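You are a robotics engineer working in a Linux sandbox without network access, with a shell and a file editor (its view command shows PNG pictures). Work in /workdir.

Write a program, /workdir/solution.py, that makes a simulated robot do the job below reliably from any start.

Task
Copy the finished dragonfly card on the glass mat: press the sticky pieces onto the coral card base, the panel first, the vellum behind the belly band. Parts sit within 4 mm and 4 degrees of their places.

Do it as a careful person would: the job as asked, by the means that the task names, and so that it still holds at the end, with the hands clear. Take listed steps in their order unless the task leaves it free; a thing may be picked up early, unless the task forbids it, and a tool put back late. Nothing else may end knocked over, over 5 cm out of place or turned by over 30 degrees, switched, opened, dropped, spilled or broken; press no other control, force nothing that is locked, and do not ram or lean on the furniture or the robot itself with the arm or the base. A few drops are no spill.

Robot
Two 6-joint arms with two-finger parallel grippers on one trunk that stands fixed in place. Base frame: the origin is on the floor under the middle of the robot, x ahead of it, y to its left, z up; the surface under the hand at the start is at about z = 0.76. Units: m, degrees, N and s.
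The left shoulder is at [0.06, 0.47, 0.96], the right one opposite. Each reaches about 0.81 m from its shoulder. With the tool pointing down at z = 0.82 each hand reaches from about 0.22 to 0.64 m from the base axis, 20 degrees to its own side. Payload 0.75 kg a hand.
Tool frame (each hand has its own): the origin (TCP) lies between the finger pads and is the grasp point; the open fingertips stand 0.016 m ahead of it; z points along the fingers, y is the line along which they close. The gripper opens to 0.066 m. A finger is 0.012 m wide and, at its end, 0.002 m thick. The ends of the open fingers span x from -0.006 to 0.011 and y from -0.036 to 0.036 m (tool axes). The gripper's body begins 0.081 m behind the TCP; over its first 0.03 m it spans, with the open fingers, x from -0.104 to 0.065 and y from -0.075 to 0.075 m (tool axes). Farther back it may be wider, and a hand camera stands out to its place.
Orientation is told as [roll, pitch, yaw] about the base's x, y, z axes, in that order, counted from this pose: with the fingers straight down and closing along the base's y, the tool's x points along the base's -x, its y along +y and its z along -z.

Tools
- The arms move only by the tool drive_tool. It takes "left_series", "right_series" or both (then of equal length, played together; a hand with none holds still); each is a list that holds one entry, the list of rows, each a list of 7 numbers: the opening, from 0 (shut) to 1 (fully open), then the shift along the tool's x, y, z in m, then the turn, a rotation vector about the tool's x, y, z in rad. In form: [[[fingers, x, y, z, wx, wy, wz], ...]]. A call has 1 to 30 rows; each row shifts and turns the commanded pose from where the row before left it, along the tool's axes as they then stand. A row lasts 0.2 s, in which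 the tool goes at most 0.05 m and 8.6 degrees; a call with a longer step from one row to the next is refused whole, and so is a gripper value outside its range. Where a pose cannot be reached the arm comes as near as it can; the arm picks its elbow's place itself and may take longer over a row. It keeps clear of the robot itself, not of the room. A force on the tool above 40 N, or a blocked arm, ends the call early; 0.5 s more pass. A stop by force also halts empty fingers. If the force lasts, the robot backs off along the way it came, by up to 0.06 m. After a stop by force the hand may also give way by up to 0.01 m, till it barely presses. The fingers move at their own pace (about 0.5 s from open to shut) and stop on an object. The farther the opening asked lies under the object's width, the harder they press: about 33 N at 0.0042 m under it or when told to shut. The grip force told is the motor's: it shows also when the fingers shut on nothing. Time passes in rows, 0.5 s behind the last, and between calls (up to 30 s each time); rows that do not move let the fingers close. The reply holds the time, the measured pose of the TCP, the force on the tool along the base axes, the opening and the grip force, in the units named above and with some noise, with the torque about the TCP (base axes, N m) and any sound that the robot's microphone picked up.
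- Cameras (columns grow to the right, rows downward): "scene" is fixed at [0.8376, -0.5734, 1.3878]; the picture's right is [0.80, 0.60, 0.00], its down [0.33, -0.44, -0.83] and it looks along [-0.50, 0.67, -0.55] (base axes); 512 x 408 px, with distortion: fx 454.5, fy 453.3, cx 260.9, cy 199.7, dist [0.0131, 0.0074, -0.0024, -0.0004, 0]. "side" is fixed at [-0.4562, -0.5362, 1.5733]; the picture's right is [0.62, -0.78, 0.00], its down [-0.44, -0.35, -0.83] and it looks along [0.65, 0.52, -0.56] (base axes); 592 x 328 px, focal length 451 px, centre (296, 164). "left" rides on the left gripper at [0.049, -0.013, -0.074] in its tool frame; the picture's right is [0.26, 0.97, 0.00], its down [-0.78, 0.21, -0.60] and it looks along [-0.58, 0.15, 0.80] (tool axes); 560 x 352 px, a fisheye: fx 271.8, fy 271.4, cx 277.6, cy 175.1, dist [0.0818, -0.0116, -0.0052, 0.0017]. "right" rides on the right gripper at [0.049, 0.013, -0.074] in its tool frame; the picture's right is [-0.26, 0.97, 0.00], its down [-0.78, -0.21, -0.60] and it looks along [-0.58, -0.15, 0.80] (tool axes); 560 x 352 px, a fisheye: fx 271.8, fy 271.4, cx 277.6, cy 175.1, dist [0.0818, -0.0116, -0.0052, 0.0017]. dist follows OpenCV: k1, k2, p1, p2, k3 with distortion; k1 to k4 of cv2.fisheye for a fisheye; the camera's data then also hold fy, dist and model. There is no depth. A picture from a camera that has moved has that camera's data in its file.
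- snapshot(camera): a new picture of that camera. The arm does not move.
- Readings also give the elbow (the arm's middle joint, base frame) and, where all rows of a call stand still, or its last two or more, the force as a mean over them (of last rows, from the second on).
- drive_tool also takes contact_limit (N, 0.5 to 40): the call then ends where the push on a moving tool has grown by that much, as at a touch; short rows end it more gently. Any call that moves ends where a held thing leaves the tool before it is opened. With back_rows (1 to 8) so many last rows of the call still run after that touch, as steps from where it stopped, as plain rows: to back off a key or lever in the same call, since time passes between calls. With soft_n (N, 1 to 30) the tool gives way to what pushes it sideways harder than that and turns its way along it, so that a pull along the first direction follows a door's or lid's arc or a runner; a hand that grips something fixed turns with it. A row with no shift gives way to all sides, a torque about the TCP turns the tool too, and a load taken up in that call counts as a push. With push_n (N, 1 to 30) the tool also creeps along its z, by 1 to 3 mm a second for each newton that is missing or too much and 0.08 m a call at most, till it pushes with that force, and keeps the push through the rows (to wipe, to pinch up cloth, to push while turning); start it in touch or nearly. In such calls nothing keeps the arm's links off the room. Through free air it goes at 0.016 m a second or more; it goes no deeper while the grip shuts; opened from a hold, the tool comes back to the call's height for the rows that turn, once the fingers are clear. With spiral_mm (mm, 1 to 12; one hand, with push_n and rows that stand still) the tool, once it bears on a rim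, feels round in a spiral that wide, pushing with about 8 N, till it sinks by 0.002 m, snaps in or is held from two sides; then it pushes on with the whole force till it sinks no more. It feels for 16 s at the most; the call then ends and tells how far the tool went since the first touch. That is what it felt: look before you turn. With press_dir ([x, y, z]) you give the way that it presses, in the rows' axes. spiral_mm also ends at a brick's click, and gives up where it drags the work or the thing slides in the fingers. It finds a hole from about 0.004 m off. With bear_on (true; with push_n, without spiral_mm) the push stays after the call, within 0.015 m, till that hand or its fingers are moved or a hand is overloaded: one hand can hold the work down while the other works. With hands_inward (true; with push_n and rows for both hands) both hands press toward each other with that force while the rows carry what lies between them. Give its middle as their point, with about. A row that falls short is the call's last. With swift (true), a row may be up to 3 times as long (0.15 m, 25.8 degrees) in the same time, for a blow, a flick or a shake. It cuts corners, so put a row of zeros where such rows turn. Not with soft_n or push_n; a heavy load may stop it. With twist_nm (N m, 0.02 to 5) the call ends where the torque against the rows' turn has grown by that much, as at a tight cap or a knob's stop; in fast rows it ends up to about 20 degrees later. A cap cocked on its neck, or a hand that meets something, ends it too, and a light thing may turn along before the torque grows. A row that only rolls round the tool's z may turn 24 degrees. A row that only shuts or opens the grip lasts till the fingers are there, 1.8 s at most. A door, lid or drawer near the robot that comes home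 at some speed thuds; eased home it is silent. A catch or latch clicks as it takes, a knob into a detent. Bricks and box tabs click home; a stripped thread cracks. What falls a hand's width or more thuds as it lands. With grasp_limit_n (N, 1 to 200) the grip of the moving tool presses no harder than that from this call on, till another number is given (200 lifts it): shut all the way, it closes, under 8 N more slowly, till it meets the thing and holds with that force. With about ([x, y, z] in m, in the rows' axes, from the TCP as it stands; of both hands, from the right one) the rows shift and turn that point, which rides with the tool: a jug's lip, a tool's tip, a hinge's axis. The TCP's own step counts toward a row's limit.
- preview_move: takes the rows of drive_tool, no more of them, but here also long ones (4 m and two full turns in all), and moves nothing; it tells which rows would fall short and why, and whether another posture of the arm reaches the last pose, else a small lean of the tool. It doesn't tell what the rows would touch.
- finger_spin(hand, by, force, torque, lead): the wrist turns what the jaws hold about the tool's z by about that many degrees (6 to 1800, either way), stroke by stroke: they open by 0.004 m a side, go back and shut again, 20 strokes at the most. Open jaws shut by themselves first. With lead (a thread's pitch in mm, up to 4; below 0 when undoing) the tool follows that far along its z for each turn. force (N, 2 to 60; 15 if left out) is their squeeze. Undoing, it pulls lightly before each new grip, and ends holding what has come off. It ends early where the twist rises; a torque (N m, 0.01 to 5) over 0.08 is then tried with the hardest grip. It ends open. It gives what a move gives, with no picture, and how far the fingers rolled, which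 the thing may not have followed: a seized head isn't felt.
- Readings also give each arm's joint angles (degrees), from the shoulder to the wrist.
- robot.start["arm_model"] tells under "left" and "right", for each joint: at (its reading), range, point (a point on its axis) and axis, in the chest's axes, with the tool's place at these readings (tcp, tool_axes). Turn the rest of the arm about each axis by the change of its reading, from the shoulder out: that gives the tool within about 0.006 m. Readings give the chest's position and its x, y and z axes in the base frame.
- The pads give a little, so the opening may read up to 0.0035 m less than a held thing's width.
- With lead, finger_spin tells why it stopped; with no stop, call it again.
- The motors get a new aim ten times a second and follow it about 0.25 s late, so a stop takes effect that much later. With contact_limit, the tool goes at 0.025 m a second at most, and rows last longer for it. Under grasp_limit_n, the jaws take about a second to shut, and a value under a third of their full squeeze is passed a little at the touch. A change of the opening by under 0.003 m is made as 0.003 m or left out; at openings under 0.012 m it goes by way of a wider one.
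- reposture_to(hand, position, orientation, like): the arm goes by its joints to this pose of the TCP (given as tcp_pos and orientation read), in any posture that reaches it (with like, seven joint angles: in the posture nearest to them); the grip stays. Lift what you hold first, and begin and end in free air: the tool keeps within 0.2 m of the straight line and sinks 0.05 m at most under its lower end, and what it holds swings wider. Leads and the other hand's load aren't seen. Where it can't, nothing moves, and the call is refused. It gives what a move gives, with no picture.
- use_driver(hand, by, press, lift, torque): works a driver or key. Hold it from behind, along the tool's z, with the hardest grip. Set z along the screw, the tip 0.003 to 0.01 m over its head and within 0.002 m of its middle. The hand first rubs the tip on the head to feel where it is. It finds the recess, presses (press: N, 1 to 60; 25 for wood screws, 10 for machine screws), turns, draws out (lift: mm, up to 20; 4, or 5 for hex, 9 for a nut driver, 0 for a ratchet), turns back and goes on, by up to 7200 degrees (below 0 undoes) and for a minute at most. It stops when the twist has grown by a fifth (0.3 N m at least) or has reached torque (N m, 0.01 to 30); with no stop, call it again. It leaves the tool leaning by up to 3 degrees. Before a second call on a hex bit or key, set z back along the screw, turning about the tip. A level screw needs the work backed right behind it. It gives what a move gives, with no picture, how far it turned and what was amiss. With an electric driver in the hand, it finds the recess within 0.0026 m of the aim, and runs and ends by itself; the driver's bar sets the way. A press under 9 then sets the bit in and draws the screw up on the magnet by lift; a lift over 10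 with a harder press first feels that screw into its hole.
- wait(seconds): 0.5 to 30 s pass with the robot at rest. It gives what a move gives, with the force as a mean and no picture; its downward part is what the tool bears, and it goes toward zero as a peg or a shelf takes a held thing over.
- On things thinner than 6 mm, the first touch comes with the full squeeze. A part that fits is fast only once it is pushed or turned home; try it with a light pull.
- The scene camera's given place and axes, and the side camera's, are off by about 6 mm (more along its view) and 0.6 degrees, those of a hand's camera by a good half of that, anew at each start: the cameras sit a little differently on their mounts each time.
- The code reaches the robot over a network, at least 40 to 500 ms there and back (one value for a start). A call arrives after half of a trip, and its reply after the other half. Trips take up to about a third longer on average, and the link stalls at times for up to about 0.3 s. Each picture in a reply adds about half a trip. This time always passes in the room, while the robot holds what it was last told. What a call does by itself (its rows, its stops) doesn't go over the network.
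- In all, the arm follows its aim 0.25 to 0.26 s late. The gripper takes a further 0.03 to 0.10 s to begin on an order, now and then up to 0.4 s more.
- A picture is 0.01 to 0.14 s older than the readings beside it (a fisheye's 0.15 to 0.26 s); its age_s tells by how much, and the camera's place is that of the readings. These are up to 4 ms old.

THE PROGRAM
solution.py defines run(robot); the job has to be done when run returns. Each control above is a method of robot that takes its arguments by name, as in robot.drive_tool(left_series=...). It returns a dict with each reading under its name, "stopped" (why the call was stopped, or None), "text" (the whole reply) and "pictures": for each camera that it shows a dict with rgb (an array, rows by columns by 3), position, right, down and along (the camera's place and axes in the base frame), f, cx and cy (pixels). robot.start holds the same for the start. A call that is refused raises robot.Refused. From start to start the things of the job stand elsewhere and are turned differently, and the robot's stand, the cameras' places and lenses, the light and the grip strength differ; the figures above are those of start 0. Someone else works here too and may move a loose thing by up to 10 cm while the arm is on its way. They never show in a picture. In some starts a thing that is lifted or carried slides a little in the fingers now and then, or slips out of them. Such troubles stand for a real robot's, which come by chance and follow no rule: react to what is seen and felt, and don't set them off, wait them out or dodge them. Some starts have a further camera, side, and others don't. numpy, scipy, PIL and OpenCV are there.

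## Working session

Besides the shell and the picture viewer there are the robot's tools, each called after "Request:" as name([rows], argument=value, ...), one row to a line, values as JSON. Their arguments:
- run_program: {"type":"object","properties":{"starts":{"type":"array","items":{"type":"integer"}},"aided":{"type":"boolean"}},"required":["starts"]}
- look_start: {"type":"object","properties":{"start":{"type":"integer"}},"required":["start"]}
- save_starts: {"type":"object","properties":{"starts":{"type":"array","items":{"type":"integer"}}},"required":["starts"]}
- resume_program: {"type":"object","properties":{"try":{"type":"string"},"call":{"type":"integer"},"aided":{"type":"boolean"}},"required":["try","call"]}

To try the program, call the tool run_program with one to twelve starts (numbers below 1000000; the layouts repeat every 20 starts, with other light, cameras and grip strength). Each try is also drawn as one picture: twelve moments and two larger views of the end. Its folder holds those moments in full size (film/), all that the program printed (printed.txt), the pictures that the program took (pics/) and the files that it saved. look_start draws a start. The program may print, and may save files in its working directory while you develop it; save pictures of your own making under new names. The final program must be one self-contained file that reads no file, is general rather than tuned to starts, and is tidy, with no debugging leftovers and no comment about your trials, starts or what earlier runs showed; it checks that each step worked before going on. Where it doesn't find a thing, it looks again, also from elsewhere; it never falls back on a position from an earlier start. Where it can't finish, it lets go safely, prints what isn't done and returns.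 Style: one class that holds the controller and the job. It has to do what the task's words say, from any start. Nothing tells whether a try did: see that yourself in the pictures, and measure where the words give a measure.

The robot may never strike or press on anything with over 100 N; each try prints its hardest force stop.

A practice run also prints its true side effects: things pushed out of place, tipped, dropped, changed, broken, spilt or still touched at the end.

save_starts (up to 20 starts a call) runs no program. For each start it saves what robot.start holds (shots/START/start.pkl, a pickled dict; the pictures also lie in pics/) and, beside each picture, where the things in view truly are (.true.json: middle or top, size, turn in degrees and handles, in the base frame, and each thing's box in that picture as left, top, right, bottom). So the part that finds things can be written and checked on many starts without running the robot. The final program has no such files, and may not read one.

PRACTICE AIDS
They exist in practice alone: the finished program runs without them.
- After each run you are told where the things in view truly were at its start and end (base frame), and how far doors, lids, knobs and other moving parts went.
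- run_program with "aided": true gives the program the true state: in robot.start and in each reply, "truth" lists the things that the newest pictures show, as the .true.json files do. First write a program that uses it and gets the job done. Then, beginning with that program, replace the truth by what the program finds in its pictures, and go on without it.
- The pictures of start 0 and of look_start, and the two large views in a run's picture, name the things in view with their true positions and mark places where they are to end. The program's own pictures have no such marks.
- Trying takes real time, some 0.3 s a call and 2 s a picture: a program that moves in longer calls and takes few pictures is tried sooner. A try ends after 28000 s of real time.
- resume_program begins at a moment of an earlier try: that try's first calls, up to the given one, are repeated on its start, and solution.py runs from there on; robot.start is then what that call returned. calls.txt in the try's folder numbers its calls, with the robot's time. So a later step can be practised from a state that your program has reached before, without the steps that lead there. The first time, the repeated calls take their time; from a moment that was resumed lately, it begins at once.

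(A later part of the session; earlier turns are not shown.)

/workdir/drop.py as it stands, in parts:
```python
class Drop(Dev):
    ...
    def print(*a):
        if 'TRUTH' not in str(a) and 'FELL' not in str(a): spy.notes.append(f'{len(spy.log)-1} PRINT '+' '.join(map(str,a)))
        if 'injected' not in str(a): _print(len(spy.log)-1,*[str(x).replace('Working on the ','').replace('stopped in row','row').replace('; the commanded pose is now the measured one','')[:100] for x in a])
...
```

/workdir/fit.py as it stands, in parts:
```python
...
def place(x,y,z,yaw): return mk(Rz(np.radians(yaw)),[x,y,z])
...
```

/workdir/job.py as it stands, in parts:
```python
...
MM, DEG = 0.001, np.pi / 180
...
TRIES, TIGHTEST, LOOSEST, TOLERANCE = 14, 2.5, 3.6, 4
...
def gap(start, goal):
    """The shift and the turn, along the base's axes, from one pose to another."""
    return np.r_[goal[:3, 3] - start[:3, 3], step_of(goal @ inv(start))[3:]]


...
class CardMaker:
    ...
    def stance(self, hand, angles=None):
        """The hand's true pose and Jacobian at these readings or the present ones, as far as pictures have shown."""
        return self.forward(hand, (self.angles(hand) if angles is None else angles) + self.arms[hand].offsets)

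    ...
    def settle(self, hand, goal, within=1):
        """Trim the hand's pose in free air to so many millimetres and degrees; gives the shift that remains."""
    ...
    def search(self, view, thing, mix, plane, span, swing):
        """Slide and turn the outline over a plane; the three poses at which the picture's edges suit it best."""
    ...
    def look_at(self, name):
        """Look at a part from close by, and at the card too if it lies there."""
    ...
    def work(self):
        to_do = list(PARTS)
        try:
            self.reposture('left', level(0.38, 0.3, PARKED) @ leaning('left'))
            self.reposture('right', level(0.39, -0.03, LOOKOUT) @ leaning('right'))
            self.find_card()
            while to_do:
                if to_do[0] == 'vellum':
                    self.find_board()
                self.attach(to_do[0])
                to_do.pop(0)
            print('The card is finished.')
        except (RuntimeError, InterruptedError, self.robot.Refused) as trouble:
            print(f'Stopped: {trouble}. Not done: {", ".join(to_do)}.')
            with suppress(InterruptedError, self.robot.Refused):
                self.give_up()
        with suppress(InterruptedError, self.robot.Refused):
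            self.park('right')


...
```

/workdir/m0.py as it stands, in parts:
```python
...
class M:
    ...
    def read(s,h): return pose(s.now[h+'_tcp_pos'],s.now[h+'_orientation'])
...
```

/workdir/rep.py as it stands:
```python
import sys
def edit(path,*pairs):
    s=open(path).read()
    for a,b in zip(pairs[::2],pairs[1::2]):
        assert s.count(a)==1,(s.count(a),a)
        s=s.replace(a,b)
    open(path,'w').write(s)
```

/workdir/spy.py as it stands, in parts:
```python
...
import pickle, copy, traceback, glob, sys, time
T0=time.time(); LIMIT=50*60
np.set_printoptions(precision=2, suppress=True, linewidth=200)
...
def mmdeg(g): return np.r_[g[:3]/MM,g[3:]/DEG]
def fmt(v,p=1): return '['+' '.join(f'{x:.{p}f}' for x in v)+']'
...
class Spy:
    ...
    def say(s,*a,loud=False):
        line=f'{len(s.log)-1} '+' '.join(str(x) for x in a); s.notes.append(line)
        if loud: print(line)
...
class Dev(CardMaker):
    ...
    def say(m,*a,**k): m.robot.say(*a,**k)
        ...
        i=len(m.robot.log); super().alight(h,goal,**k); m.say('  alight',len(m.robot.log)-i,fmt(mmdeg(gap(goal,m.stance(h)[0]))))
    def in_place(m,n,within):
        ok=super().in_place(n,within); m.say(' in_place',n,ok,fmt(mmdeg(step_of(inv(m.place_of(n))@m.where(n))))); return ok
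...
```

```bash
cd /workdir; cat drop.py; python - <<'E'
import glob,re
for d in sorted(glob.glob('runs/0[45]*')):
    try: N=open(d+'/notes.txt').read().split('\n')
    except: continue
    for i,l in enumerate(N):
        if 'PRINT Working' in l and ('left the tool' in l or 'come along' in l):
            n=re.search(r'on the (.*?):',l).group(1)
            nxt=[x for x in N[i:i+40] if f'fit r {n}' in x]
            step=[x for x in N[:i] if re.search(r'\d (pick|lay) ',x)][-1:]
            print(d[5:],l[:70],'|',step,'|',nxt[0].split(' T')[-1] if nxt else None)
E
```

```text
class Drop(Dev):
    def slip(m,name,h,f):
        m.say('INJECT',name,'%.2f'%f,fmt(show(m.where(name))))
        m.set_grip(h,m.things[name].width+6*MM,HOLD_FORCE); m.set_grip(h,0,HOLD_FORCE)
        m.say('FELL',name,'%.2f'%f,m.robot.tr(name),loud=True)
        raise InterruptedError('injected')
    def part_way(m,h,goal,f,pace):
        start=m.stance(h)[0]; g=gap(start,goal)*f
        m.line(h,frame(rotation(g[3:])@start[:3,:3],start[:3,3]+g[:3]),pace)
    def hover(m,name,height,slant,pace):
        if m.plan.get(name) and pace>8*MM:
            f=m.plan[name].pop(0)
            m.part_way('right',m.raised(name,m.release_pose(name),height,slant),f,pace); m.slip(name,'right',f)
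        return super().hover(name,height,slant,pace)
    def aim_panel(m):
        if m.plan.get('panel'):
            f=m.plan['panel'].pop(0)
            if f<1:
                m.part_way('left',m.tilted_over_card(max(8*MM,gap(m.tilted_over_card(0),m.stance('left')[0])[2])),f,15*MM)
            else: super().aim_panel()
            m.slip('panel','left',f)
        super().aim_panel()
    def attach(m,name):
        if name==STOP: raise RuntimeError('test over')
        super().attach(name)
def run(robot):
    global print
    spy=Spy(robot); m=Drop(spy); spy.m=m
    m.plan=plan(np.random.default_rng(int(abs(robot.start['right_tcp_pos'][0]*1e4*7+robot.start['left_tcp_pos'][1]*1e4))))
    def print(*a):
        if 'TRUTH' not in str(a) and 'FELL' not in str(a): spy.notes.append(f'{len(spy.log)-1} PRINT '+' '.join(map(str,a)))
        if 'injected' not in str(a): _print(len(spy.log)-1,*[str(x).replace('Working on the ','').replace('stopped in row','row').replace('; the commanded pose is now the measured one','')[:100] for x in a])
    try: m.work()
    except TimeoutError: _print('CUT OFF BY MY TIME GUARD')
    finally: spy.dump(); _print(len(spy.log),'calls',verdict(spy))
050_start18 221 PRINT Working on the band: stopped in row 14 (right hand): the hel | ['220 lay band t=459'] | [0.352, -0.143, 0.768] -90.0 t7
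051_start3 323 PRINT Working on the label: stopped in row 6 (right hand): the hel | ['322 lay label t=627'] | [0.407, -0.265, 0.783] -83.0 t0
052_start15 166 PRINT Working on the vellum: stopped in row 8 (right hand): the he | ['157 pick vellum t=367'] | [0.343, 0.101, 0.781] -90.0 t1
052_start15 184 PRINT Working on the vellum: stopped in row 7 (right hand): the he | ['171 pick vellum t=395'] | [0.344, 0.102, 0.78] -90.0 t0
052_start15 267 PRINT Working on the vellum: stopped in row 30 (right hand): the h | ['251 pick vellum t=567'] | [0.344, 0.102, 0.781] -90.0 t0
052_start15 280 PRINT Working on the vellum: stopped in row 22 (right hand): the h | ['272 pick vellum t=613'] | [0.347, 0.102, 0.781] -90.0 t0
052_start15 297 PRINT Working on the vellum: stopped in row 8 (right hand): the he | ['285 pick vellum t=640'] | [0.351, 0.102, 0.781] -90.0 t0
052_start15 316 PRINT Working on the vellum: stopped in row 17 (right hand): the h | ['302 pick vellum t=674'] | [0.355, 0.102, 0.781] -90.0 t0
052_start15 331 PRINT Working on the vellum: stopped in row 24 (right hand): the h | ['321 pick vellum t=713'] | None
052_start16 231 PRINT Working on the vellum: stopped in row 13 (right hand): the h | ['217 pick vellum t=470'] | [0.341, 0.003, 0.78] -90.0 t0
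052_start16 247 PRINT Working on the vellum: stopped in row 22 (right hand): the h | ['236 pick vellum t=506'] | [0.341, 0.001, 0.781] -89.0 t1
052_start16 266 PRINT Working on the vellum: stopped in row 7 (right hand): the he | ['252 pick vellum t=539'] | [0.345, 0.006, 0.782] -88.0 t0
052_start16 303 PRINT Working on the vellum: stopped in row 8 (right hand): the he | ['290 pick vellum t=615'] | [0.341, 0.006, 0.781] -90.0 t1
052_start16 338 PRINT Working on the vellum: stopped in row 13 (right hand): the h | ['324 pick vellum t=678'] | None
054_start16 255 PRINT Working on the band: stopped in row 7 (right hand): the held | ['254 lay band t=554'] | [0.341, -0.053, 0.781] -89.0 t0
054_start16 390 PRINT Working on the large dragonfly: stopped in row 4 (right hand | ['376 pick large dragonfly t=787'] | [0.387, -0.15, 0.77] -87.0 t6
055_start23 213 PRINT Working on the band: stopped in row 10 (right hand): the hel | ['212 lay band t=455'] | [0.344, -0.175, 0.78] -82.0 t12
055_start29 329 PRINT Working on the large dragonfly: stopped in row 5 (right hand | ['317 pick large dragonfly t=617'] | [0.408, -0.038, 0.77] -91.0 t6
055_start29 396 PRINT Working on the label: stopped in row 9 (right hand): the hel | ['395 lay label t=762'] | [0.411, -0.126, 0.769] -90.0 t0
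055_start32 323 PRINT Working on the large dragonfly: stopped in row 5 (right hand | ['310 pick large dragonfly t=607'] | [0.399, -0.132, 0.77] -66.0 t6
056_start37 159 PRINT Working on the label: stopped in row 4 (right hand): the hel | ['158 lay label t=351'] | [0.404, -0.211, 0.783] -83.0 t0
056_start41 241 PRINT Working on the small dragonfly: stopped in row 5 (right hand | ['239 lay small dragonfly t=476'] | [0.395, 0.069, 0.78] -94.0 t2
057_start18 281 PRINT Working on the large dragonfly: stopped in row 8 (right hand | ['278 lay large dragonfly t=577'] | [0.351, 0.019, 0.784] -75.0 t7
057_start23 213 PRINT Working on the band: stopped in row 13 (right hand): the hel | ['212 lay band t=453'] | [0.342, -0.121, 0.775] -86.0 t6
057_start25 317 PRINT Working on the label: stopped in row 18 (right hand): the he | ['316 lay label t=670'] | [0.421, -0.02, 0.769] -90.0 t0
057_start3 338 PRINT Working on the label: stopped in row 5 (right hand): the hel | ['333 lay label t=644'] | [0.432, -0.036, 0.781] -90.0 t0
057_start50 311 PRINT Working on the label: stopped in row 18 (right hand): the he | ['310 lay label t=642'] | [0.413, -0.257, 0.769] -90.0 t0
057_start50 362 PRINT Working on the label: stopped in row 9 (right hand): the hel | ['361 lay label t=740'] | [0.422, -0.204, 0.761] -90.0 t0
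058_start3 345 PRINT Working on the label: stopped in row 7 (right hand): the hel | ['333 pick label t=641'] | [0.411, -0.278, 0.783] -82.0 t0
058_start62 489 PRINT Working on the butterfly: stopped in row 14 (right hand): th | ['475 pick butterfly t=1133'] | [0.323, -0.395, 0.762] 33.0 t0
```

```bash
cd /workdir; python - <<'E'
from rep import edit
edit('job.py',
"""            print('The card is finished.')
""",
"""            stayed = self.look_at('panel') and self.in_place('panel', TOLERANCE)
            print('The card is finished.' if stayed else 'All is pressed on, but the panel is not seen in its place.')
""")
edit('spy.py',
"""    def in_place(m,n,within):""",
"""    def settle(m,h,goal,*a):
        i=len(m.robot.log); r=super().settle(h,goal,*a); m.say('  settle',len(m.robot.log)-i,fmt(mmdeg(gap(goal,m.stance(h)[0]))),'%.1f'%(r/MM)); return r
    def in_place(m,n,within):""",
"LIMIT=50*60","LIMIT=60*60")
E
awk 'length>120' job.py; cat job.py spy.py > solution.py; python -c "import solution"; cp job.py job_v12.py
```

```text
(no output)
```

Request:
run_program(starts=[112,113,114,115,116,117,118,119,120,121,122,123])

```text
start 112: the program ran to its end; ended at 953 s after 466 calls; force stops 0; side effects: none; picture: runs/060_start112/film.png
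truly, at the start (base frame, m): embossed coral panel middle [0.36, 0.224, 0.799], turned -90.0 degrees; vellum strip middle [0.293, -0.24, 0.782], turned -82.0 degrees; pearled belly band middle [0.347, -0.232, 0.783], turned -82.0 degrees; sentiment label middle [0.41, -0.279, 0.783], turned -82.0 degrees; die-cut butterfly middle [0.332, -0.334, 0.784], turned -82.0 degrees; small dragonfly middle [0.458, -0.27, 0.784], turned -82.0 degrees; large dragonfly middle [0.415, -0.171, 0.784], turned -82.0 degrees; coral card base middle [0.385, 0.0, 0.777], turned -90.0 degrees; card platform middle [0.385, 0.0, 0.769], turned -90.0 degrees; panel board middle [0.36, 0.224, 0.779], turned -90.0 degrees; topper board middle [0.367, -0.23, 0.771], turned -82.0 degrees; orange card flap middle [0.636, -0.068, 0.768], turned to -0.0 degrees (shut 0.0, open 178.0); pink dye pad lid middle [0.594, -0.201, 0.778], turned -65.0 degrees; pink dye ink pad middle [0.594, -0.201, 0.773], turned -65.0 degrees; dragonfly greeting card front middle [0.695, 0.057, 0.771], turned to -0.0 degrees (shut 0.0, open 178.0); orange greeting card middle [0.679, -0.08, 0.767], turned -109.0 degrees
truly, at the end (base frame, m): embossed coral panel middle [0.387, -0.003, 0.779], turned -91.0 degrees; vellum strip middle [0.34, -0.001, 0.78], turned -90.0 degrees; pearled belly band middle [0.342, 0.0, 0.781], turned -90.0 degrees; sentiment label middle [0.434, -0.037, 0.781], turned -90.0 degrees; die-cut butterfly middle [0.442, 0.028, 0.782], turned -90.0 degrees; small dragonfly middle [0.396, -0.034, 0.782], turned -89.0 degrees; large dragonfly middle [0.358, 0.025, 0.783], turned -90.0 degrees; panel board middle [0.36, 0.224, 0.779], turned -90.0 degrees; topper board middle [0.369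, -0.228, 0.771], turned -82.0 degrees; pink dye pad lid middle [0.594, -0.201, 0.778], turned -65.0 degrees; coral card base middle [0.385, -0.002, 0.777], turned -90.0 degrees; yellow blending tool middle [0.56, -0.355, 0.796], turned -90.0 degrees; pink dye ink pad middle [0.594, -0.201, 0.773], turned -65.0 degrees; card platform middle [0.385, -0.001, 0.769], turned -90.0 degrees; coral dye pad lid middle [0.612, -0.238, 0.778], turned -65.0 degrees; coral dye ink pad middle [0.612, -0.238, 0.773], turned -65.0 degrees
truly, parts that move: orange card flap turns from 0 (shut) to 178 (open) degrees: -0 at the start, -0 to -0 on the way, -0 at the end; dragonfly greeting card front turns from 0 (shut) to 178 (open) degrees: -0 at the start, -0 to -0 on the way, -0 at the end; leaf folder flap turns from 0 (shut) to 178 (open) degrees: -0 at the start, -0 to -0 on the way, -0 at the end; peach card blank front turns from 0 (shut) to 178 (open) degrees: 2.4 at the start, 2.4 to 2.4 on the way, 2.4 at the end; flower folder flap turns from 0 (shut) to 178 (open) degrees: -0 at the start, -0 to -0 on the way, -0 at the end
464 The card is finished.
467 calls 952.5 s

start 113: the program ran to its end; ended at 853 s after 440 calls; force stops 0; side effects: none; picture: runs/060_start113/film.png
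truly, at the start (base frame, m): embossed coral panel middle [0.369, 0.197, 0.799], turned -90.0 degrees; vellum strip middle [0.284, -0.247, 0.782], turned -94.0 degrees; pearled belly band middle [0.339, -0.25, 0.783], turned -94.0 degrees; sentiment label middle [0.391, -0.308, 0.783], turned -94.0 degrees; die-cut butterfly middle [0.303, -0.346, 0.784], turned -94.0 degrees; small dragonfly middle [0.44, -0.309, 0.784], turned -94.0 degrees; large dragonfly middle [0.418, -0.203, 0.784], turned -94.0 degrees; coral card base middle [0.385, 0.0, 0.777], turned -90.0 degrees; card platform middle [0.385, 0.0, 0.769], turned -90.0 degrees; topper board middle [0.359, -0.251, 0.771], turned -94.0 degrees; panel board middle [0.369, 0.197, 0.779], turned -90.0 degrees; yellow blending tool middle [0.56, -0.355, 0.796], turned -90.0 degrees; pink dye pad lid middle [0.589, -0.207, 0.778], turned -66.0 degrees; wooden stamp middle [0.535, -0.455, 0.772], turned -82.0 degrees; coral dye pad lid middle [0.606, -0.244, 0.778], turned -66.0 degrees; pink dye ink pad middle [0.589, -0.207, 0.773], turned -66.0 degrees
truly, at the end (base frame, m): embossed coral panel middle [0.385, -0.002, 0.779], turned -89.0 degrees; vellum strip middle [0.339, -0.001, 0.78], turned -90.0 degrees; pearled belly band middle [0.342, -0.002, 0.781], turned -90.0 degrees; sentiment label middle [0.434, -0.035, 0.781], turned -89.0 degrees; die-cut butterfly middle [0.442, 0.028, 0.782], turned -89.0 degrees; small dragonfly middle [0.397, -0.035, 0.782], turned -88.0 degrees; large dragonfly middle [0.355, 0.027, 0.783], turned -90.0 degrees; topper board middle [0.362, -0.25, 0.771], turned -94.0 degrees; panel board middle [0.368, 0.197, 0.779], turned -90.0 degrees; pink dye pad lid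 middle [0.589, -0.207, 0.778], turned -66.0 degrees; coral card base middle [0.385, -0.002, 0.777], turned -90.0 degrees; pink dye ink pad middle [0.589, -0.207, 0.773], turned -66.0 degrees; card platform middle [0.385, -0.001, 0.769], turned -90.0 degrees; yellow blending tool middle [0.56, -0.355, 0.796], turned -90.0 degrees; coral dye pad lid middle [0.606, -0.244, 0.778], turned -66.0 degrees; pink blending tool middle [0.63, -0.355, 0.796], turned -90.0 degrees
truly, parts that move: peach card blank front turns from 0 (shut) to 178 (open) degrees: 2.4 at the start, 2.4 to 2.4 on the way, 2.4 at the end; leaf folder flap turns from 0 (shut) to 178 (open) degrees: -0 at the start, -0 to -0 on the way, -0 at the end; orange card flap turns from 0 (shut) to 178 (open) degrees: -0 at the start, -0 to -0 on the way, -0 at the end; flower folder flap turns from 0 (shut) to 178 (open) degrees: -0 at the start, -0 to -0 on the way, -0 at the end; dragonfly greeting card front turns from 0 (shut) to 178 (open) degrees: -0 at the start, -0 to -0 on the way, -0 at the end
438 The card is finished.
441 calls 853.0 s

start 114: the program ran to its end; ended at 1026 s after 474 calls; force stops 0; side effects: none; picture: runs/060_start114/film.png
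truly, at the start (base frame, m): embossed coral panel middle [0.382, 0.209, 0.799], turned -89.0 degrees; vellum strip middle [0.273, -0.213, 0.782], turned -91.0 degrees; pearled belly band middle [0.328, -0.214, 0.783], turned -91.0 degrees; sentiment label middle [0.382, -0.269, 0.783], turned -91.0 degrees; die-cut butterfly middle [0.297, -0.312, 0.784], turned -91.0 degrees; small dragonfly middle [0.431, -0.268, 0.784], turned -91.0 degrees; large dragonfly middle [0.405, -0.163, 0.784], turned -91.0 degrees; coral card base middle [0.385, 0.0, 0.777], turned -90.0 degrees; card platform middle [0.385, 0.0, 0.769], turned -90.0 degrees; yellow blending tool middle [0.56, -0.355, 0.796], turned -90.0 degrees; topper board middle [0.348, -0.214, 0.771], turned -91.0 degrees; panel board middle [0.382, 0.209, 0.779], turned -89.0 degrees; wooden stamp middle [0.535, -0.455, 0.772], turned -82.0 degrees; pink blending tool middle [0.63, -0.355, 0.796], turned -90.0 degrees; pink dye pad lid middle [0.599, -0.213, 0.778], turned -65.0 degrees; coral dye pad lid middle [0.617, -0.25, 0.778], turned -65.0 degrees
truly, at the end (base frame, m): embossed coral panel middle [0.384, -0.002, 0.779], turned -90.0 degrees; vellum strip middle [0.34, -0.002, 0.78], turned -90.0 degrees; pearled belly band middle [0.34, -0.002, 0.781], turned -90.0 degrees; sentiment label middle [0.433, -0.036, 0.781], turned -90.0 degrees; die-cut butterfly middle [0.443, 0.029, 0.782], turned -89.0 degrees; small dragonfly middle [0.395, -0.034, 0.782], turned -89.0 degrees; large dragonfly middle [0.357, 0.026, 0.783], turned -90.0 degrees; topper board middle [0.349, -0.213, 0.771], turned -91.0 degrees; panel board middle [0.382, 0.209, 0.779], turned -89.0 degrees; coral card base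 middle [0.384, -0.002, 0.777], turned -90.0 degrees; pink dye pad lid middle [0.599, -0.213, 0.778], turned -65.0 degrees; card platform middle [0.385, -0.002, 0.769], turned -90.0 degrees; yellow blending tool middle [0.56, -0.355, 0.796], turned -90.0 degrees; pink dye ink pad middle [0.599, -0.213, 0.773], turned -65.0 degrees; coral dye pad lid middle [0.617, -0.25, 0.778], turned -65.0 degrees; pink blending tool middle [0.63, -0.355, 0.796], turned -90.0 degrees
truly, parts that move: peach card blank front turns from 0 (shut) to 178 (open) degrees: 2.4 at the start, 2.4 to 2.4 on the way, 2.4 at the end; leaf folder flap turns from 0 (shut) to 178 (open) degrees: -0 at the start, -0 to -0 on the way, -0 at the end; orange card flap turns from 0 (shut) to 178 (open) degrees: -0 at the start, -0 to -0 on the way, -0 at the end; flower folder flap turns from 0 (shut) to 178 (open) degrees: -0 at the start, -0 to -0 on the way, -0 at the end; dragonfly greeting card front turns from 0 (shut) to 178 (open) degrees: -0 at the start, -0 to -0 on the way, -0 at the end
472 The card is finished.
475 calls 1025.7 s

start 115: the program ran to its end; ended at 1069 s after 453 calls; force stops 0; side effects: none; picture: runs/060_start115/film.png
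truly, at the start (base frame, m): embossed coral panel middle [0.368, 0.329, 0.799], turned -93.0 degrees; vellum strip middle [0.282, -0.134, 0.782], turned -90.0 degrees; pearled belly band middle [0.337, -0.134, 0.783], turned -90.0 degrees; sentiment label middle [0.392, -0.189, 0.783], turned -90.0 degrees; die-cut butterfly middle [0.307, -0.232, 0.784], turned -90.0 degrees; small dragonfly middle [0.441, -0.186, 0.784], turned -90.0 degrees; large dragonfly middle [0.413, -0.082, 0.784], turned -90.0 degrees; coral card base middle [0.385, 0.1, 0.777], turned -90.0 degrees; card platform middle [0.385, 0.1, 0.769], turned -90.0 degrees; topper board middle [0.357, -0.134, 0.771], turned -90.0 degrees; panel board middle [0.368, 0.329, 0.779], turned -93.0 degrees; yellow blending tool middle [0.56, -0.255, 0.796], turned -90.0 degrees; pink dye pad lid middle [0.588, -0.115, 0.778], turned -65.0 degrees; pink dye ink pad middle [0.588, -0.115, 0.773], turned -65.0 degrees; orange card flap middle [0.631, 0.017, 0.768], turned to -0.0 degrees (shut 0.0, open 178.0); coral dye pad lid middle [0.605, -0.152, 0.778], turned -65.0 degrees
truly, at the end (base frame, m): embossed coral panel middle [0.385, 0.097, 0.779], turned -89.0 degrees; vellum strip middle [0.341, 0.098, 0.78], turned -90.0 degrees; pearled belly band middle [0.341, 0.097, 0.781], turned -90.0 degrees; sentiment label middle [0.433, 0.064, 0.781], turned -90.0 degrees; die-cut butterfly middle [0.44, 0.128, 0.782], turned -89.0 degrees; small dragonfly middle [0.395, 0.066, 0.782], turned -89.0 degrees; large dragonfly middle [0.356, 0.128, 0.783], turned -89.0 degrees; panel board middle [0.368, 0.329, 0.779], turned -93.0 degrees; topper board middle [0.359, -0.133, 0.771], turned -90.0 degrees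; coral card base middle [0.384, 0.097, 0.777], turned -90.0 degrees; pink dye pad lid middle [0.588, -0.115, 0.778], turned -65.0 degrees; card platform middle [0.385, 0.098, 0.769], turned -90.0 degrees; pink dye ink pad middle [0.588, -0.115, 0.773], turned -65.0 degrees; yellow blending tool middle [0.56, -0.255, 0.796], turned -90.0 degrees; coral dye pad lid middle [0.605, -0.152, 0.778], turned -65.0 degrees; coral dye ink pad middle [0.605, -0.152, 0.773], turned -65.0 degrees
truly, parts that move: orange card flap turns from 0 (shut) to 178 (open) degrees: -0 at the start, -0 to -0 on the way, -0 at the end; leaf folder flap turns from 0 (shut) to 178 (open) degrees: -0 at the start, -0 to -0 on the way, -0 at the end; flower folder flap turns from 0 (shut) to 178 (open) degrees: -0 at the start, -0 to -0 on the way, -0 at the end; peach card blank front turns from 0 (shut) to 178 (open) degrees: 2.4 at the start, 2.4 to 2.4 on the way, 2.4 at the end; dragonfly greeting card front turns from 0 (shut) to 178 (open) degrees: -0 at the start, -0 to -0 on the way, -0 at the end
451 The card is finished.
454 calls 1068.7 s

start 116: the program ran to its end; ended at 873 s after 452 calls; force stops 0; side effects: none; picture: runs/060_start116/film.png
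truly, at the start (base frame, m): embossed coral panel middle [0.366, 0.215, 0.799], turned -95.0 degrees; vellum strip middle [0.283, -0.253, 0.782], turned -90.0 degrees; pearled belly band middle [0.338, -0.253, 0.783], turned -90.0 degrees; sentiment label middle [0.394, -0.308, 0.783], turned -90.0 degrees; die-cut butterfly middle [0.309, -0.351, 0.784], turned -90.0 degrees; small dragonfly middle [0.442, -0.305, 0.784], turned -90.0 degrees; large dragonfly middle [0.414, -0.201, 0.784], turned -90.0 degrees; coral card base middle [0.385, 0.0, 0.777], turned -90.0 degrees; card platform middle [0.385, 0.0, 0.769], turned -90.0 degrees; panel board middle [0.366, 0.215, 0.779], turned -95.0 degrees; topper board middle [0.358, -0.253, 0.771], turned -90.0 degrees; yellow blending tool middle [0.56, -0.355, 0.796], turned -90.0 degrees; wooden stamp middle [0.535, -0.455, 0.772], turned -82.0 degrees; orange card flap middle [0.644, -0.073, 0.768], turned to -0.0 degrees (shut 0.0, open 178.0); pink blending tool middle [0.63, -0.355, 0.796], turned -90.0 degrees; pink dye pad lid middle [0.6, -0.205, 0.778], turned -65.0 degrees
truly, at the end (base frame, m): embossed coral panel middle [0.386, -0.002, 0.779], turned -89.0 degrees; vellum strip middle [0.34, -0.001, 0.78], turned -90.0 degrees; pearled belly band middle [0.341, -0.001, 0.781], turned -89.0 degrees; sentiment label middle [0.434, -0.036, 0.781], turned -89.0 degrees; die-cut butterfly middle [0.442, 0.029, 0.782], turned -89.0 degrees; small dragonfly middle [0.397, -0.034, 0.782], turned -90.0 degrees; large dragonfly middle [0.357, 0.026, 0.783], turned -89.0 degrees; topper board middle [0.359, -0.254, 0.771], turned -90.0 degrees; panel board middle [0.366, 0.215, 0.779], turned -95.0 degrees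; coral card base middle [0.385, -0.002, 0.777], turned -90.0 degrees; pink dye pad lid middle [0.6, -0.205, 0.778], turned -65.0 degrees; yellow blending tool middle [0.56, -0.355, 0.796], turned -90.0 degrees; card platform middle [0.385, -0.002, 0.769], turned -90.0 degrees; pink dye ink pad middle [0.6, -0.205, 0.773], turned -65.0 degrees; coral dye pad lid middle [0.617, -0.242, 0.778], turned -65.0 degrees; pink blending tool middle [0.63, -0.355, 0.796], turned -90.0 degrees
truly, parts that move: orange card flap turns from 0 (shut) to 178 (open) degrees: -0 at the start, -0 to -0 on the way, -0 at the end; peach card blank front turns from 0 (shut) to 178 (open) degrees: 2.4 at the start, 2.4 to 2.4 on the way, 2.4 at the end; leaf folder flap turns from 0 (shut) to 178 (open) degrees: -0 at the start, -0 to -0 on the way, -0 at the end; dragonfly greeting card front turns from 0 (shut) to 178 (open) degrees: -0 at the start, -0 to -0 on the way, -0 at the end
450 The card is finished.
453 calls 873.4 s

start 117: the program ran to its end; ended at 913 s after 446 calls; force stops 0; side effects: none; picture: runs/060_start117/film.png
truly, at the start (base frame, m): embossed coral panel middle [0.367, 0.274, 0.799], turned -90.0 degrees; vellum strip middle [0.287, -0.173, 0.782], turned -83.0 degrees; pearled belly band middle [0.341, -0.166, 0.783], turned -83.0 degrees; sentiment label middle [0.402, -0.215, 0.783], turned -83.0 degrees; die-cut butterfly middle [0.323, -0.268, 0.784], turned -83.0 degrees; small dragonfly middle [0.451, -0.206, 0.784], turned -83.0 degrees; large dragonfly middle [0.411, -0.106, 0.784], turned -83.0 degrees; coral card base middle [0.385, 0.1, 0.777], turned -90.0 degrees; topper board middle [0.361, -0.164,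 0.771], turned -83.0 degrees; card platform middle [0.385, 0.1, 0.769], turned -90.0 degrees; panel board middle [0.367, 0.274, 0.779], turned -90.0 degrees; yellow blending tool middle [0.56, -0.255, 0.796], turned -90.0 degrees; pink dye pad lid middle [0.593, -0.107, 0.778], turned -65.0 degrees; pink dye ink pad middle [0.593, -0.107, 0.773], turned -65.0 degrees; coral dye pad lid middle [0.61, -0.144, 0.778], turned -65.0 degrees; coral dye ink pad middle [0.61, -0.144, 0.773], turned -65.0 degrees
truly, at the end (base frame, m): embossed coral panel middle [0.385, 0.097, 0.779], turned -89.0 degrees; vellum strip middle [0.34, 0.098, 0.78], turned -90.0 degrees; pearled belly band middle [0.343, 0.098, 0.781], turned -90.0 degrees; sentiment label middle [0.435, 0.063, 0.781], turned -90.0 degrees; die-cut butterfly middle [0.441, 0.129, 0.782], turned -90.0 degrees; small dragonfly middle [0.396, 0.065, 0.782], turned -89.0 degrees; large dragonfly middle [0.357, 0.127, 0.783], turned -90.0 degrees; topper board middle [0.363, -0.163, 0.771], turned -83.0 degrees; panel board middle [0.367, 0.274, 0.779], turned -90.0 degrees; coral card base middle [0.386, 0.098, 0.777], turned -90.0 degrees; pink dye pad lid middle [0.593, -0.107, 0.778], turned -65.0 degrees; card platform middle [0.385, 0.099, 0.769], turned -90.0 degrees; pink dye ink pad middle [0.593, -0.107, 0.773], turned -65.0 degrees; yellow blending tool middle [0.56, -0.255, 0.796], turned -90.0 degrees; coral dye pad lid middle [0.61, -0.144, 0.778], turned -65.0 degrees; coral dye ink pad middle [0.61, -0.144, 0.773], turned -65.0 degrees
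truly, parts that move: leaf folder flap turns from 0 (shut) to 178 (open) degrees: -0 at the start, -0 to -0 on the way, -0 at the end; flower folder flap turns from 0 (shut) to 178 (open) degrees: -0 at the start, -0 to -0 on the way, -0 at the end; orange card flap turns from 0 (shut) to 178 (open) degrees: -0 at the start, -0 to -0 on the way, -0 at the end; peach card blank front turns from 0 (shut) to 178 (open) degrees: 2.4 at the start, 2.4 to 2.4 on the way, 2.4 at the end; dragonfly greeting card front turns from 0 (shut) to 178 (open) degrees: -0 at the start, -0 to -0 on the way, -0 at the end
444 The card is finished.
447 calls 912.7 s

start 118: the program ran to its end; ended at 865 s after 447 calls; force stops 0; side effects: none; picture: runs/060_start118/film.png
truly, at the start (base frame, m): embossed coral panel middle [0.371, 0.234, 0.799], turned -102.0 degrees; vellum strip middle [0.316, -0.27, 0.782], turned -90.0 degrees; pearled belly band middle [0.371, -0.27, 0.783], turned -90.0 degrees; sentiment label middle [0.426, -0.326, 0.783], turned -90.0 degrees; die-cut butterfly middle [0.34, -0.368, 0.784], turned -90.0 degrees; small dragonfly middle [0.475, -0.324, 0.784], turned -90.0 degrees; large dragonfly middle [0.447, -0.219, 0.784], turned -90.0 degrees; yellow blending tool middle [0.56, -0.355, 0.796], turned -90.0 degrees; wooden stamp middle [0.535, -0.455, 0.772], turned -82.0 degrees; topper board middle [0.391, -0.27, 0.771], turned -90.0 degrees; pink blending tool middle [0.63, -0.355, 0.796], turned -90.0 degrees; wooden stamp middle [0.6, -0.44, 0.772], turned -96.0 degrees; coral card base middle [0.385, 0.0, 0.777], turned -90.0 degrees; card platform middle [0.385, 0.0, 0.769], turned -90.0 degrees; coral dye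 pad lid middle [0.608, -0.253, 0.778], turned -66.0 degrees; coral dye ink pad middle [0.608, -0.253, 0.773], turned -66.0 degrees
truly, at the end (base frame, m): embossed coral panel middle [0.384, -0.005, 0.779], turned -91.0 degrees; vellum strip middle [0.342, -0.005, 0.78], turned -91.0 degrees; pearled belly band middle [0.339, -0.001, 0.781], turned -90.0 degrees; sentiment label middle [0.434, -0.036, 0.781], turned -90.0 degrees; die-cut butterfly middle [0.441, 0.029, 0.782], turned -90.0 degrees; small dragonfly middle [0.397, -0.034, 0.782], turned -89.0 degrees; large dragonfly middle [0.357, 0.028, 0.783], turned -90.0 degrees; panel board middle [0.371, 0.234, 0.779], turned -102.0 degrees; topper board middle [0.394, -0.27, 0.771], turned -90.0 degrees; coral card base middle [0.384, -0.002, 0.777], turned -90.0 degrees; pink dye pad lid middle [0.591, -0.215, 0.778], turned -66.0 degrees; card platform middle [0.385, -0.002, 0.769], turned -90.0 degrees; pink dye ink pad middle [0.591, -0.215, 0.773], turned -66.0 degrees; yellow blending tool middle [0.56, -0.355, 0.796], turned -90.0 degrees; coral dye pad lid middle [0.608, -0.253, 0.778], turned -66.0 degrees; coral dye ink pad middle [0.608, -0.253, 0.773], turned -66.0 degrees
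truly, parts that move: orange card flap turns from 0 (shut) to 178 (open) degrees: -0 at the start, -0 to -0 on the way, -0 at the end; peach card blank front turns from 0 (shut) to 178 (open) degrees: 2.4 at the start, 2.4 to 2.4 on the way, 2.4 at the end; leaf folder flap turns from 0 (shut) to 178 (open) degrees: -0 at the start, -0 to -0 on the way, -0 at the end; flower folder flap turns from 0 (shut) to 178 (open) degrees: -0 at the start, -0 to -0 on the way, -0 at the end; dragonfly greeting card front turns from 0 (shut) to 178 (open) degrees: -0 at the start, -0 to -0 on the way, -0 at the end
445 The card is finished.
448 calls 864.7 s

start 119: the program ran to its end; ended at 942 s after 440 calls; force stops 0; side effects: none; picture: runs/060_start119/film.png
truly, at the start (base frame, m): embossed coral panel middle [0.351, 0.301, 0.799], turned -87.0 degrees; vellum strip middle [0.291, -0.188, 0.782], turned -84.0 degrees; pearled belly band middle [0.346, -0.183, 0.783], turned -84.0 degrees; sentiment label middle [0.406, -0.232, 0.783], turned -84.0 degrees; die-cut butterfly middle [0.326, -0.284, 0.784], turned -84.0 degrees; small dragonfly middle [0.455, -0.225, 0.784], turned -84.0 degrees; large dragonfly middle [0.417, -0.124, 0.784], turned -84.0 degrees; coral card base middle [0.385, 0.1, 0.777], turned -90.0 degrees; card platform middle [0.385, 0.1, 0.769], turned -90.0 degrees; topper board middle [0.366, -0.181, 0.771], turned -84.0 degrees; panel board middle [0.351, 0.301, 0.779], turned -87.0 degrees; yellow blending tool middle [0.56, -0.255, 0.796], turned -90.0 degrees; orange card flap middle [0.635, 0.025, 0.768], turned to -0.0 degrees (shut 0.0, open 178.0); pink dye pad lid middle [0.589, -0.107, 0.778],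 turned -66.0 degrees; pink dye ink pad middle [0.589, -0.107, 0.773], turned -66.0 degrees; wooden stamp middle [0.535, -0.355, 0.772], turned -82.0 degrees
truly, at the end (base frame, m): embossed coral panel middle [0.385, 0.098, 0.779], turned -91.0 degrees; vellum strip middle [0.34, 0.098, 0.78], turned -90.0 degrees; pearled belly band middle [0.34, 0.097, 0.781], turned -89.0 degrees; sentiment label middle [0.433, 0.063, 0.781], turned -90.0 degrees; die-cut butterfly middle [0.442, 0.128, 0.782], turned -89.0 degrees; small dragonfly middle [0.397, 0.065, 0.782], turned -89.0 degrees; large dragonfly middle [0.357, 0.127, 0.783], turned -90.0 degrees; panel board middle [0.351, 0.301, 0.779], turned -87.0 degrees; topper board middle [0.365, -0.179, 0.771], turned -85.0 degrees; coral card base middle [0.385, 0.098, 0.777], turned -90.0 degrees; pink dye pad lid middle [0.589, -0.107, 0.778], turned -66.0 degrees; pink dye ink pad middle [0.589, -0.107, 0.773], turned -66.0 degrees; card platform middle [0.385, 0.098, 0.769], turned -90.0 degrees; yellow blending tool middle [0.56, -0.255, 0.796], turned -90.0 degrees; coral dye pad lid middle [0.606, -0.144, 0.778], turned -66.0 degrees; coral dye ink pad middle [0.606, -0.144, 0.773], turned -66.0 degrees
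truly, parts that move: orange card flap turns from 0 (shut) to 178 (open) degrees: -0 at the start, -0 to -0 on the way, -0 at the end; leaf folder flap turns from 0 (shut) to 178 (open) degrees: -0 at the start, -0 to -0 on the way, -0 at the end; flower folder flap turns from 0 (shut) to 178 (open) degrees: -0 at the start, -0 to -0 on the way, -0 at the end; dragonfly greeting card front turns from 0 (shut) to 178 (open) degrees: -0 at the start, -0 to -0 on the way, -0 at the end; peach card blank front turns from 0 (shut) to 178 (open) degrees: 2.4 at the start, 2.4 to 2.4 on the way, 2.4 at the end
438 The card is finished.
441 calls 941.8 s

start 120: the program ran to its end; ended at 903 s after 472 calls; force stops 0; side effects: none; picture: runs/060_start120/film.png
truly, at the start (base frame, m): embossed coral panel middle [0.377, 0.284, 0.799], turned -90.0 degrees; vellum strip middle [0.296, -0.127, 0.782], turned -95.0 degrees; pearled belly band middle [0.351, -0.132, 0.783], turned -95.0 degrees; sentiment label middle [0.401, -0.192, 0.783], turned -95.0 degrees; die-cut butterfly middle [0.312, -0.227, 0.784], turned -95.0 degrees; small dragonfly middle [0.45, -0.194, 0.784], turned -95.0 degrees; large dragonfly middle [0.432, -0.088, 0.784], turned -95.0 degrees; coral card base middle [0.385, 0.1, 0.777], turned -90.0 degrees; card platform middle [0.385, 0.1, 0.769], turned -90.0 degrees; panel board middle [0.377, 0.284, 0.779], turned -90.0 degrees; topper board middle [0.371, -0.134, 0.771], turned -95.0 degrees; orange card flap middle [0.634, 0.026, 0.768], turned to -0.0 degrees (shut 0.0, open 178.0); yellow blending tool middle [0.56, -0.255, 0.796], turned -90.0 degrees; pink dye pad lid middle [0.586, -0.105, 0.778], turned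 -67.0 degrees; dragonfly greeting card front middle [0.699, 0.149, 0.771], turned to -0.0 degrees (shut 0.0, open 178.0); dragonfly greeting card middle [0.699, 0.149, 0.769], turned -86.0 degrees
truly, at the end (base frame, m): embossed coral panel middle [0.386, 0.098, 0.779], turned -89.0 degrees; vellum strip middle [0.341, 0.099, 0.78], turned -90.0 degrees; pearled belly band middle [0.342, 0.099, 0.781], turned -90.0 degrees; sentiment label middle [0.434, 0.065, 0.781], turned -90.0 degrees; die-cut butterfly middle [0.443, 0.129, 0.782], turned -90.0 degrees; small dragonfly middle [0.397, 0.067, 0.782], turned -89.0 degrees; large dragonfly middle [0.358, 0.126, 0.783], turned -90.0 degrees; topper board middle [0.37, -0.133, 0.771], turned -95.0 degrees; panel board middle [0.377, 0.284, 0.779], turned -90.0 degrees; pink dye pad lid middle [0.586, -0.105, 0.778], turned -67.0 degrees; coral card base middle [0.386, 0.098, 0.777], turned -90.0 degrees; pink dye ink pad middle [0.586, -0.105, 0.773], turned -67.0 degrees; card platform middle [0.385, 0.099, 0.769], turned -90.0 degrees; yellow blending tool middle [0.56, -0.255, 0.796], turned -90.0 degrees; coral dye pad lid middle [0.602, -0.142, 0.778], turned -67.0 degrees; coral dye ink pad middle [0.602, -0.142, 0.773], turned -67.0 degrees
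truly, parts that move: orange card flap turns from 0 (shut) to 178 (open) degrees: -0 at the start, -0 to -0 on the way, -0 at the end; dragonfly greeting card front turns from 0 (shut) to 178 (open) degrees: -0 at the start, -0 to -0 on the way, -0 at the end; leaf folder flap turns from 0 (shut) to 178 (open) degrees: -0 at the start, -0 to -0 on the way, -0 at the end; flower folder flap turns from 0 (shut) to 178 (open) degrees: -0 at the start, -0 to -0 on the way, -0 at the end; peach card blank front turns from 0 (shut) to 178 (open) degrees: 2.4 at the start, 2.4 to 2.4 on the way, 2.4 at the end
470 The card is finished.
473 calls 902.6 s

start 121: the program ran to its end; ended at 1081 s after 504 calls; force stops 0; side effects: none; picture: runs/060_start121/film.png
truly, at the start (base frame, m): embossed coral panel middle [0.385, 0.287, 0.799], turned -83.0 degrees; vellum strip middle [0.281, -0.165, 0.782], turned -86.0 degrees; pearled belly band middle [0.336, -0.161, 0.783], turned -86.0 degrees; sentiment label middle [0.395, -0.212, 0.783], turned -86.0 degrees; die-cut butterfly middle [0.313, -0.261, 0.784], turned -86.0 degrees; small dragonfly middle [0.444, -0.206, 0.784], turned -86.0 degrees; large dragonfly middle [0.408, -0.104, 0.784], turned -86.0 degrees; topper board middle [0.356, -0.159, 0.771], turned -86.0 degrees; coral card base middle [0.385, 0.1, 0.777], turned -90.0 degrees; card platform middle [0.385, 0.1, 0.769], turned -90.0 degrees; panel board middle [0.385, 0.287, 0.779], turned -83.0 degrees; yellow blending tool middle [0.56, -0.255, 0.796], turned -90.0 degrees; pink dye pad lid middle [0.591, -0.114, 0.778], turned -67.0 degrees; pink dye ink pad middle [0.591, -0.114, 0.773], turned -67.0 degrees; coral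 dye pad lid middle [0.607, -0.152, 0.778], turned -67.0 degrees; coral dye ink pad middle [0.607, -0.152, 0.773], turned -67.0 degrees
truly, at the end (base frame, m): embossed coral panel middle [0.385, 0.098, 0.779], turned -89.0 degrees; vellum strip middle [0.342, 0.097, 0.78], turned -90.0 degrees; pearled belly band middle [0.341, 0.098, 0.781], turned -89.0 degrees; sentiment label middle [0.434, 0.063, 0.781], turned -90.0 degrees; die-cut butterfly middle [0.441, 0.128, 0.782], turned -89.0 degrees; small dragonfly middle [0.396, 0.065, 0.782], turned -89.0 degrees; large dragonfly middle [0.356, 0.126, 0.783], turned -90.0 degrees; topper board middle [0.357, -0.159, 0.771], turned -86.0 degrees; panel board middle [0.385, 0.287, 0.779], turned -83.0 degrees; coral card base middle [0.385, 0.098, 0.777], turned -90.0 degrees; pink dye pad lid middle [0.591, -0.114, 0.778], turned -67.0 degrees; card platform middle [0.385, 0.098, 0.769], turned -90.0 degrees; pink dye ink pad middle [0.591, -0.114, 0.773], turned -67.0 degrees; yellow blending tool middle [0.56, -0.255, 0.796], turned -90.0 degrees; coral dye pad lid middle [0.607, -0.152, 0.778], turned -67.0 degrees; coral dye ink pad middle [0.607, -0.152, 0.773], turned -67.0 degrees
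truly, parts that move: leaf folder flap turns from 0 (shut) to 178 (open) degrees: -0 at the start, -0 to -0 on the way, -0 at the end; orange card flap turns from 0 (shut) to 178 (open) degrees: -0 at the start, -0 to -0 on the way, -0 at the end; flower folder flap turns from 0 (shut) to 178 (open) degrees: -0 at the start, -0 to -0 on the way, -0 at the end; peach card blank front turns from 0 (shut) to 178 (open) degrees: 2.4 at the start, 2.4 to 2.4 on the way, 2.4 at the end; dragonfly greeting card front turns from 0 (shut) to 178 (open) degrees: -0 at the start, -0 to -0 on the way, -0 at the end
382 Working on the small dragonfly: stopped in row 10 (right hand): the held thing left the tool; the commanded pose is now the measured one.
400 Working on the small dragonfly: stopped in row 9 (right hand): the held thing left the tool; the commanded pose is now the measured one.
502 The card is finished.
505 calls 1081.2 s

start 122: the program ran to its end; ended at 887 s after 455 calls; force stops 0; side effects: none; picture: runs/060_start122/film.png
truly, at the start (base frame, m): embossed coral panel middle [0.349, 0.212, 0.799], turned -92.0 degrees; vellum strip middle [0.289, -0.234, 0.782], turned -91.0 degrees; pearled belly band middle [0.344, -0.235, 0.783], turned -91.0 degrees; sentiment label middle [0.398, -0.29, 0.783], turned -91.0 degrees; die-cut butterfly middle [0.312, -0.333, 0.784], turned -91.0 degrees; small dragonfly middle [0.447, -0.288, 0.784], turned -91.0 degrees; large dragonfly middle [0.42, -0.184, 0.784], turned -91.0 degrees; coral card base middle [0.385, 0.0, 0.777], turned -90.0 degrees; card platform middle [0.385, 0.0, 0.769], turned -90.0 degrees; panel board middle [0.349, 0.212, 0.779], turned -92.0 degrees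; topper board middle [0.364, -0.235, 0.771], turned -91.0 degrees; orange card flap middle [0.629, -0.081, 0.768], turned to -0.0 degrees (shut 0.0, open 178.0); yellow blending tool middle [0.56, -0.355, 0.796], turned -90.0 degrees; pink dye pad lid middle [0.584, -0.213, 0.778], turned -66.0 degrees; pink dye ink pad middle [0.584, -0.213, 0.773], turned -66.0 degrees; coral dye pad lid middle [0.6, -0.25, 0.778], turned -66.0 degrees
truly, at the end (base frame, m): embossed coral panel middle [0.384, -0.002, 0.779], turned -90.0 degrees; vellum strip middle [0.34, -0.001, 0.78], turned -90.0 degrees; pearled belly band middle [0.342, -0.002, 0.781], turned -90.0 degrees; sentiment label middle [0.435, -0.037, 0.781], turned -90.0 degrees; die-cut butterfly middle [0.441, 0.03, 0.782], turned -90.0 degrees; small dragonfly middle [0.397, -0.035, 0.782], turned -89.0 degrees; large dragonfly middle [0.357, 0.026, 0.783], turned -89.0 degrees; topper board middle [0.365, -0.233, 0.771], turned -91.0 degrees; panel board middle [0.349, 0.212, 0.779], turned -92.0 degrees; pink dye pad lid middle [0.584, -0.213, 0.778], turned -66.0 degrees; coral card base middle [0.385, -0.002, 0.777], turned -90.0 degrees; pink dye ink pad middle [0.584, -0.213, 0.773], turned -66.0 degrees; card platform middle [0.385, -0.002, 0.769], turned -90.0 degrees; yellow blending tool middle [0.56, -0.355, 0.796], turned -90.0 degrees; coral dye pad lid middle [0.6, -0.25, 0.778], turned -66.0 degrees; coral dye ink pad middle [0.6, -0.25, 0.773], turned -66.0 degrees
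truly, parts that move: orange card flap turns from 0 (shut) to 178 (open) degrees: -0 at the start, -0 to -0 on the way, -0 at the end; leaf folder flap turns from 0 (shut) to 178 (open) degrees: -0 at the start, -0 to -0 on the way, -0 at the end; peach card blank front turns from 0 (shut) to 178 (open) degrees: 2.4 at the start, 2.4 to 2.4 on the way, 2.4 at the end; dragonfly greeting card front turns from 0 (shut) to 178 (open) degrees: -0 at the start, -0 to -0 on the way, -0 at the end
453 The card is finished.
456 calls 887.3 s

start 123: the program ran to its end; ended at 907 s after 482 calls; force stops 0; side effects: none; picture: runs/060_start123/film.png
truly, at the start (base frame, m): embossed coral panel middle [0.361, 0.217, 0.799], turned -93.0 degrees; vellum strip middle [0.291, -0.24, 0.782], turned -82.0 degrees; pearled belly band middle [0.345, -0.233, 0.783], turned -82.0 degrees; sentiment label middle [0.407, -0.28, 0.783], turned -82.0 degrees; die-cut butterfly middle [0.329, -0.334, 0.784], turned -82.0 degrees; small dragonfly middle [0.455, -0.27, 0.784], turned -82.0 degrees; large dragonfly middle [0.413, -0.171, 0.784], turned -82.0 degrees; coral card base middle [0.385, 0.0, 0.777], turned -90.0 degrees; card platform middle [0.385, 0.0, 0.769], turned -90.0 degrees; panel board middle [0.361, 0.217, 0.779], turned -93.0 degrees; topper board middle [0.365, -0.23, 0.771], turned -82.0 degrees; orange card flap middle [0.632, -0.075, 0.768], turned to -0.0 degrees (shut 0.0, open 178.0); pink dye pad lid middle [0.584, -0.206, 0.778], turned -67.0 degrees; pink dye ink pad middle [0.584, -0.206, 0.773], turned -67.0 degrees; dragonfly greeting card front middle [0.696, 0.048, 0.771], turned to -0.0 degrees (shut 0.0, open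 178.0); dragonfly greeting card middle [0.696, 0.048, 0.769], turned -86.0 degrees
truly, at the end (base frame, m): embossed coral panel middle [0.385, -0.002, 0.779], turned -90.0 degrees; vellum strip middle [0.339, -0.001, 0.78], turned -89.0 degrees; pearled belly band middle [0.342, -0.001, 0.781], turned -90.0 degrees; sentiment label middle [0.434, -0.036, 0.781], turned -90.0 degrees; die-cut butterfly middle [0.442, 0.029, 0.782], turned -90.0 degrees; small dragonfly middle [0.397, -0.034, 0.782], turned -89.0 degrees; large dragonfly middle [0.357, 0.025, 0.783], turned -90.0 degrees; topper board middle [0.364, -0.228, 0.771], turned -83.0 degrees; panel board middle [0.361, 0.217, 0.779], turned -93.0 degrees; pink dye pad lid middle [0.584, -0.206, 0.778], turned -67.0 degrees; coral card base middle [0.385, -0.002, 0.777], turned -90.0 degrees; pink dye ink pad middle [0.584, -0.206, 0.773], turned -67.0 degrees; card platform middle [0.385, -0.002, 0.769], turned -90.0 degrees; yellow blending tool middle [0.56, -0.355, 0.796], turned -90.0 degrees; coral dye pad lid middle [0.6, -0.243, 0.778], turned -67.0 degrees; coral dye ink pad middle [0.6, -0.243, 0.773], turned -67.0 degrees
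truly, parts that move: orange card flap turns from 0 (shut) to 178 (open) degrees: -0 at the start, -0 to -0 on the way, -0 at the end; dragonfly greeting card front turns from 0 (shut) to 178 (open) degrees: -0 at the start, -0 to -0 on the way, -0 at the end; peach card blank front turns from 0 (shut) to 178 (open) degrees: 2.4 at the start, 2.4 to 2.4 on the way, 2.4 at the end; leaf folder flap turns from 0 (shut) to 178 (open) degrees: -0 at the start, -0 to -0 on the way, -0 at the end; flower folder flap turns from 0 (shut) to 178 (open) degrees: -0 at the start, -0 to -0 on the way, -0 at the end
373 Working on the small dragonfly: stopped in row 20 (right hand): the held thing left the tool; the commanded pose is now the measured one.
480 The card is finished.
483 calls 906.9 s
```

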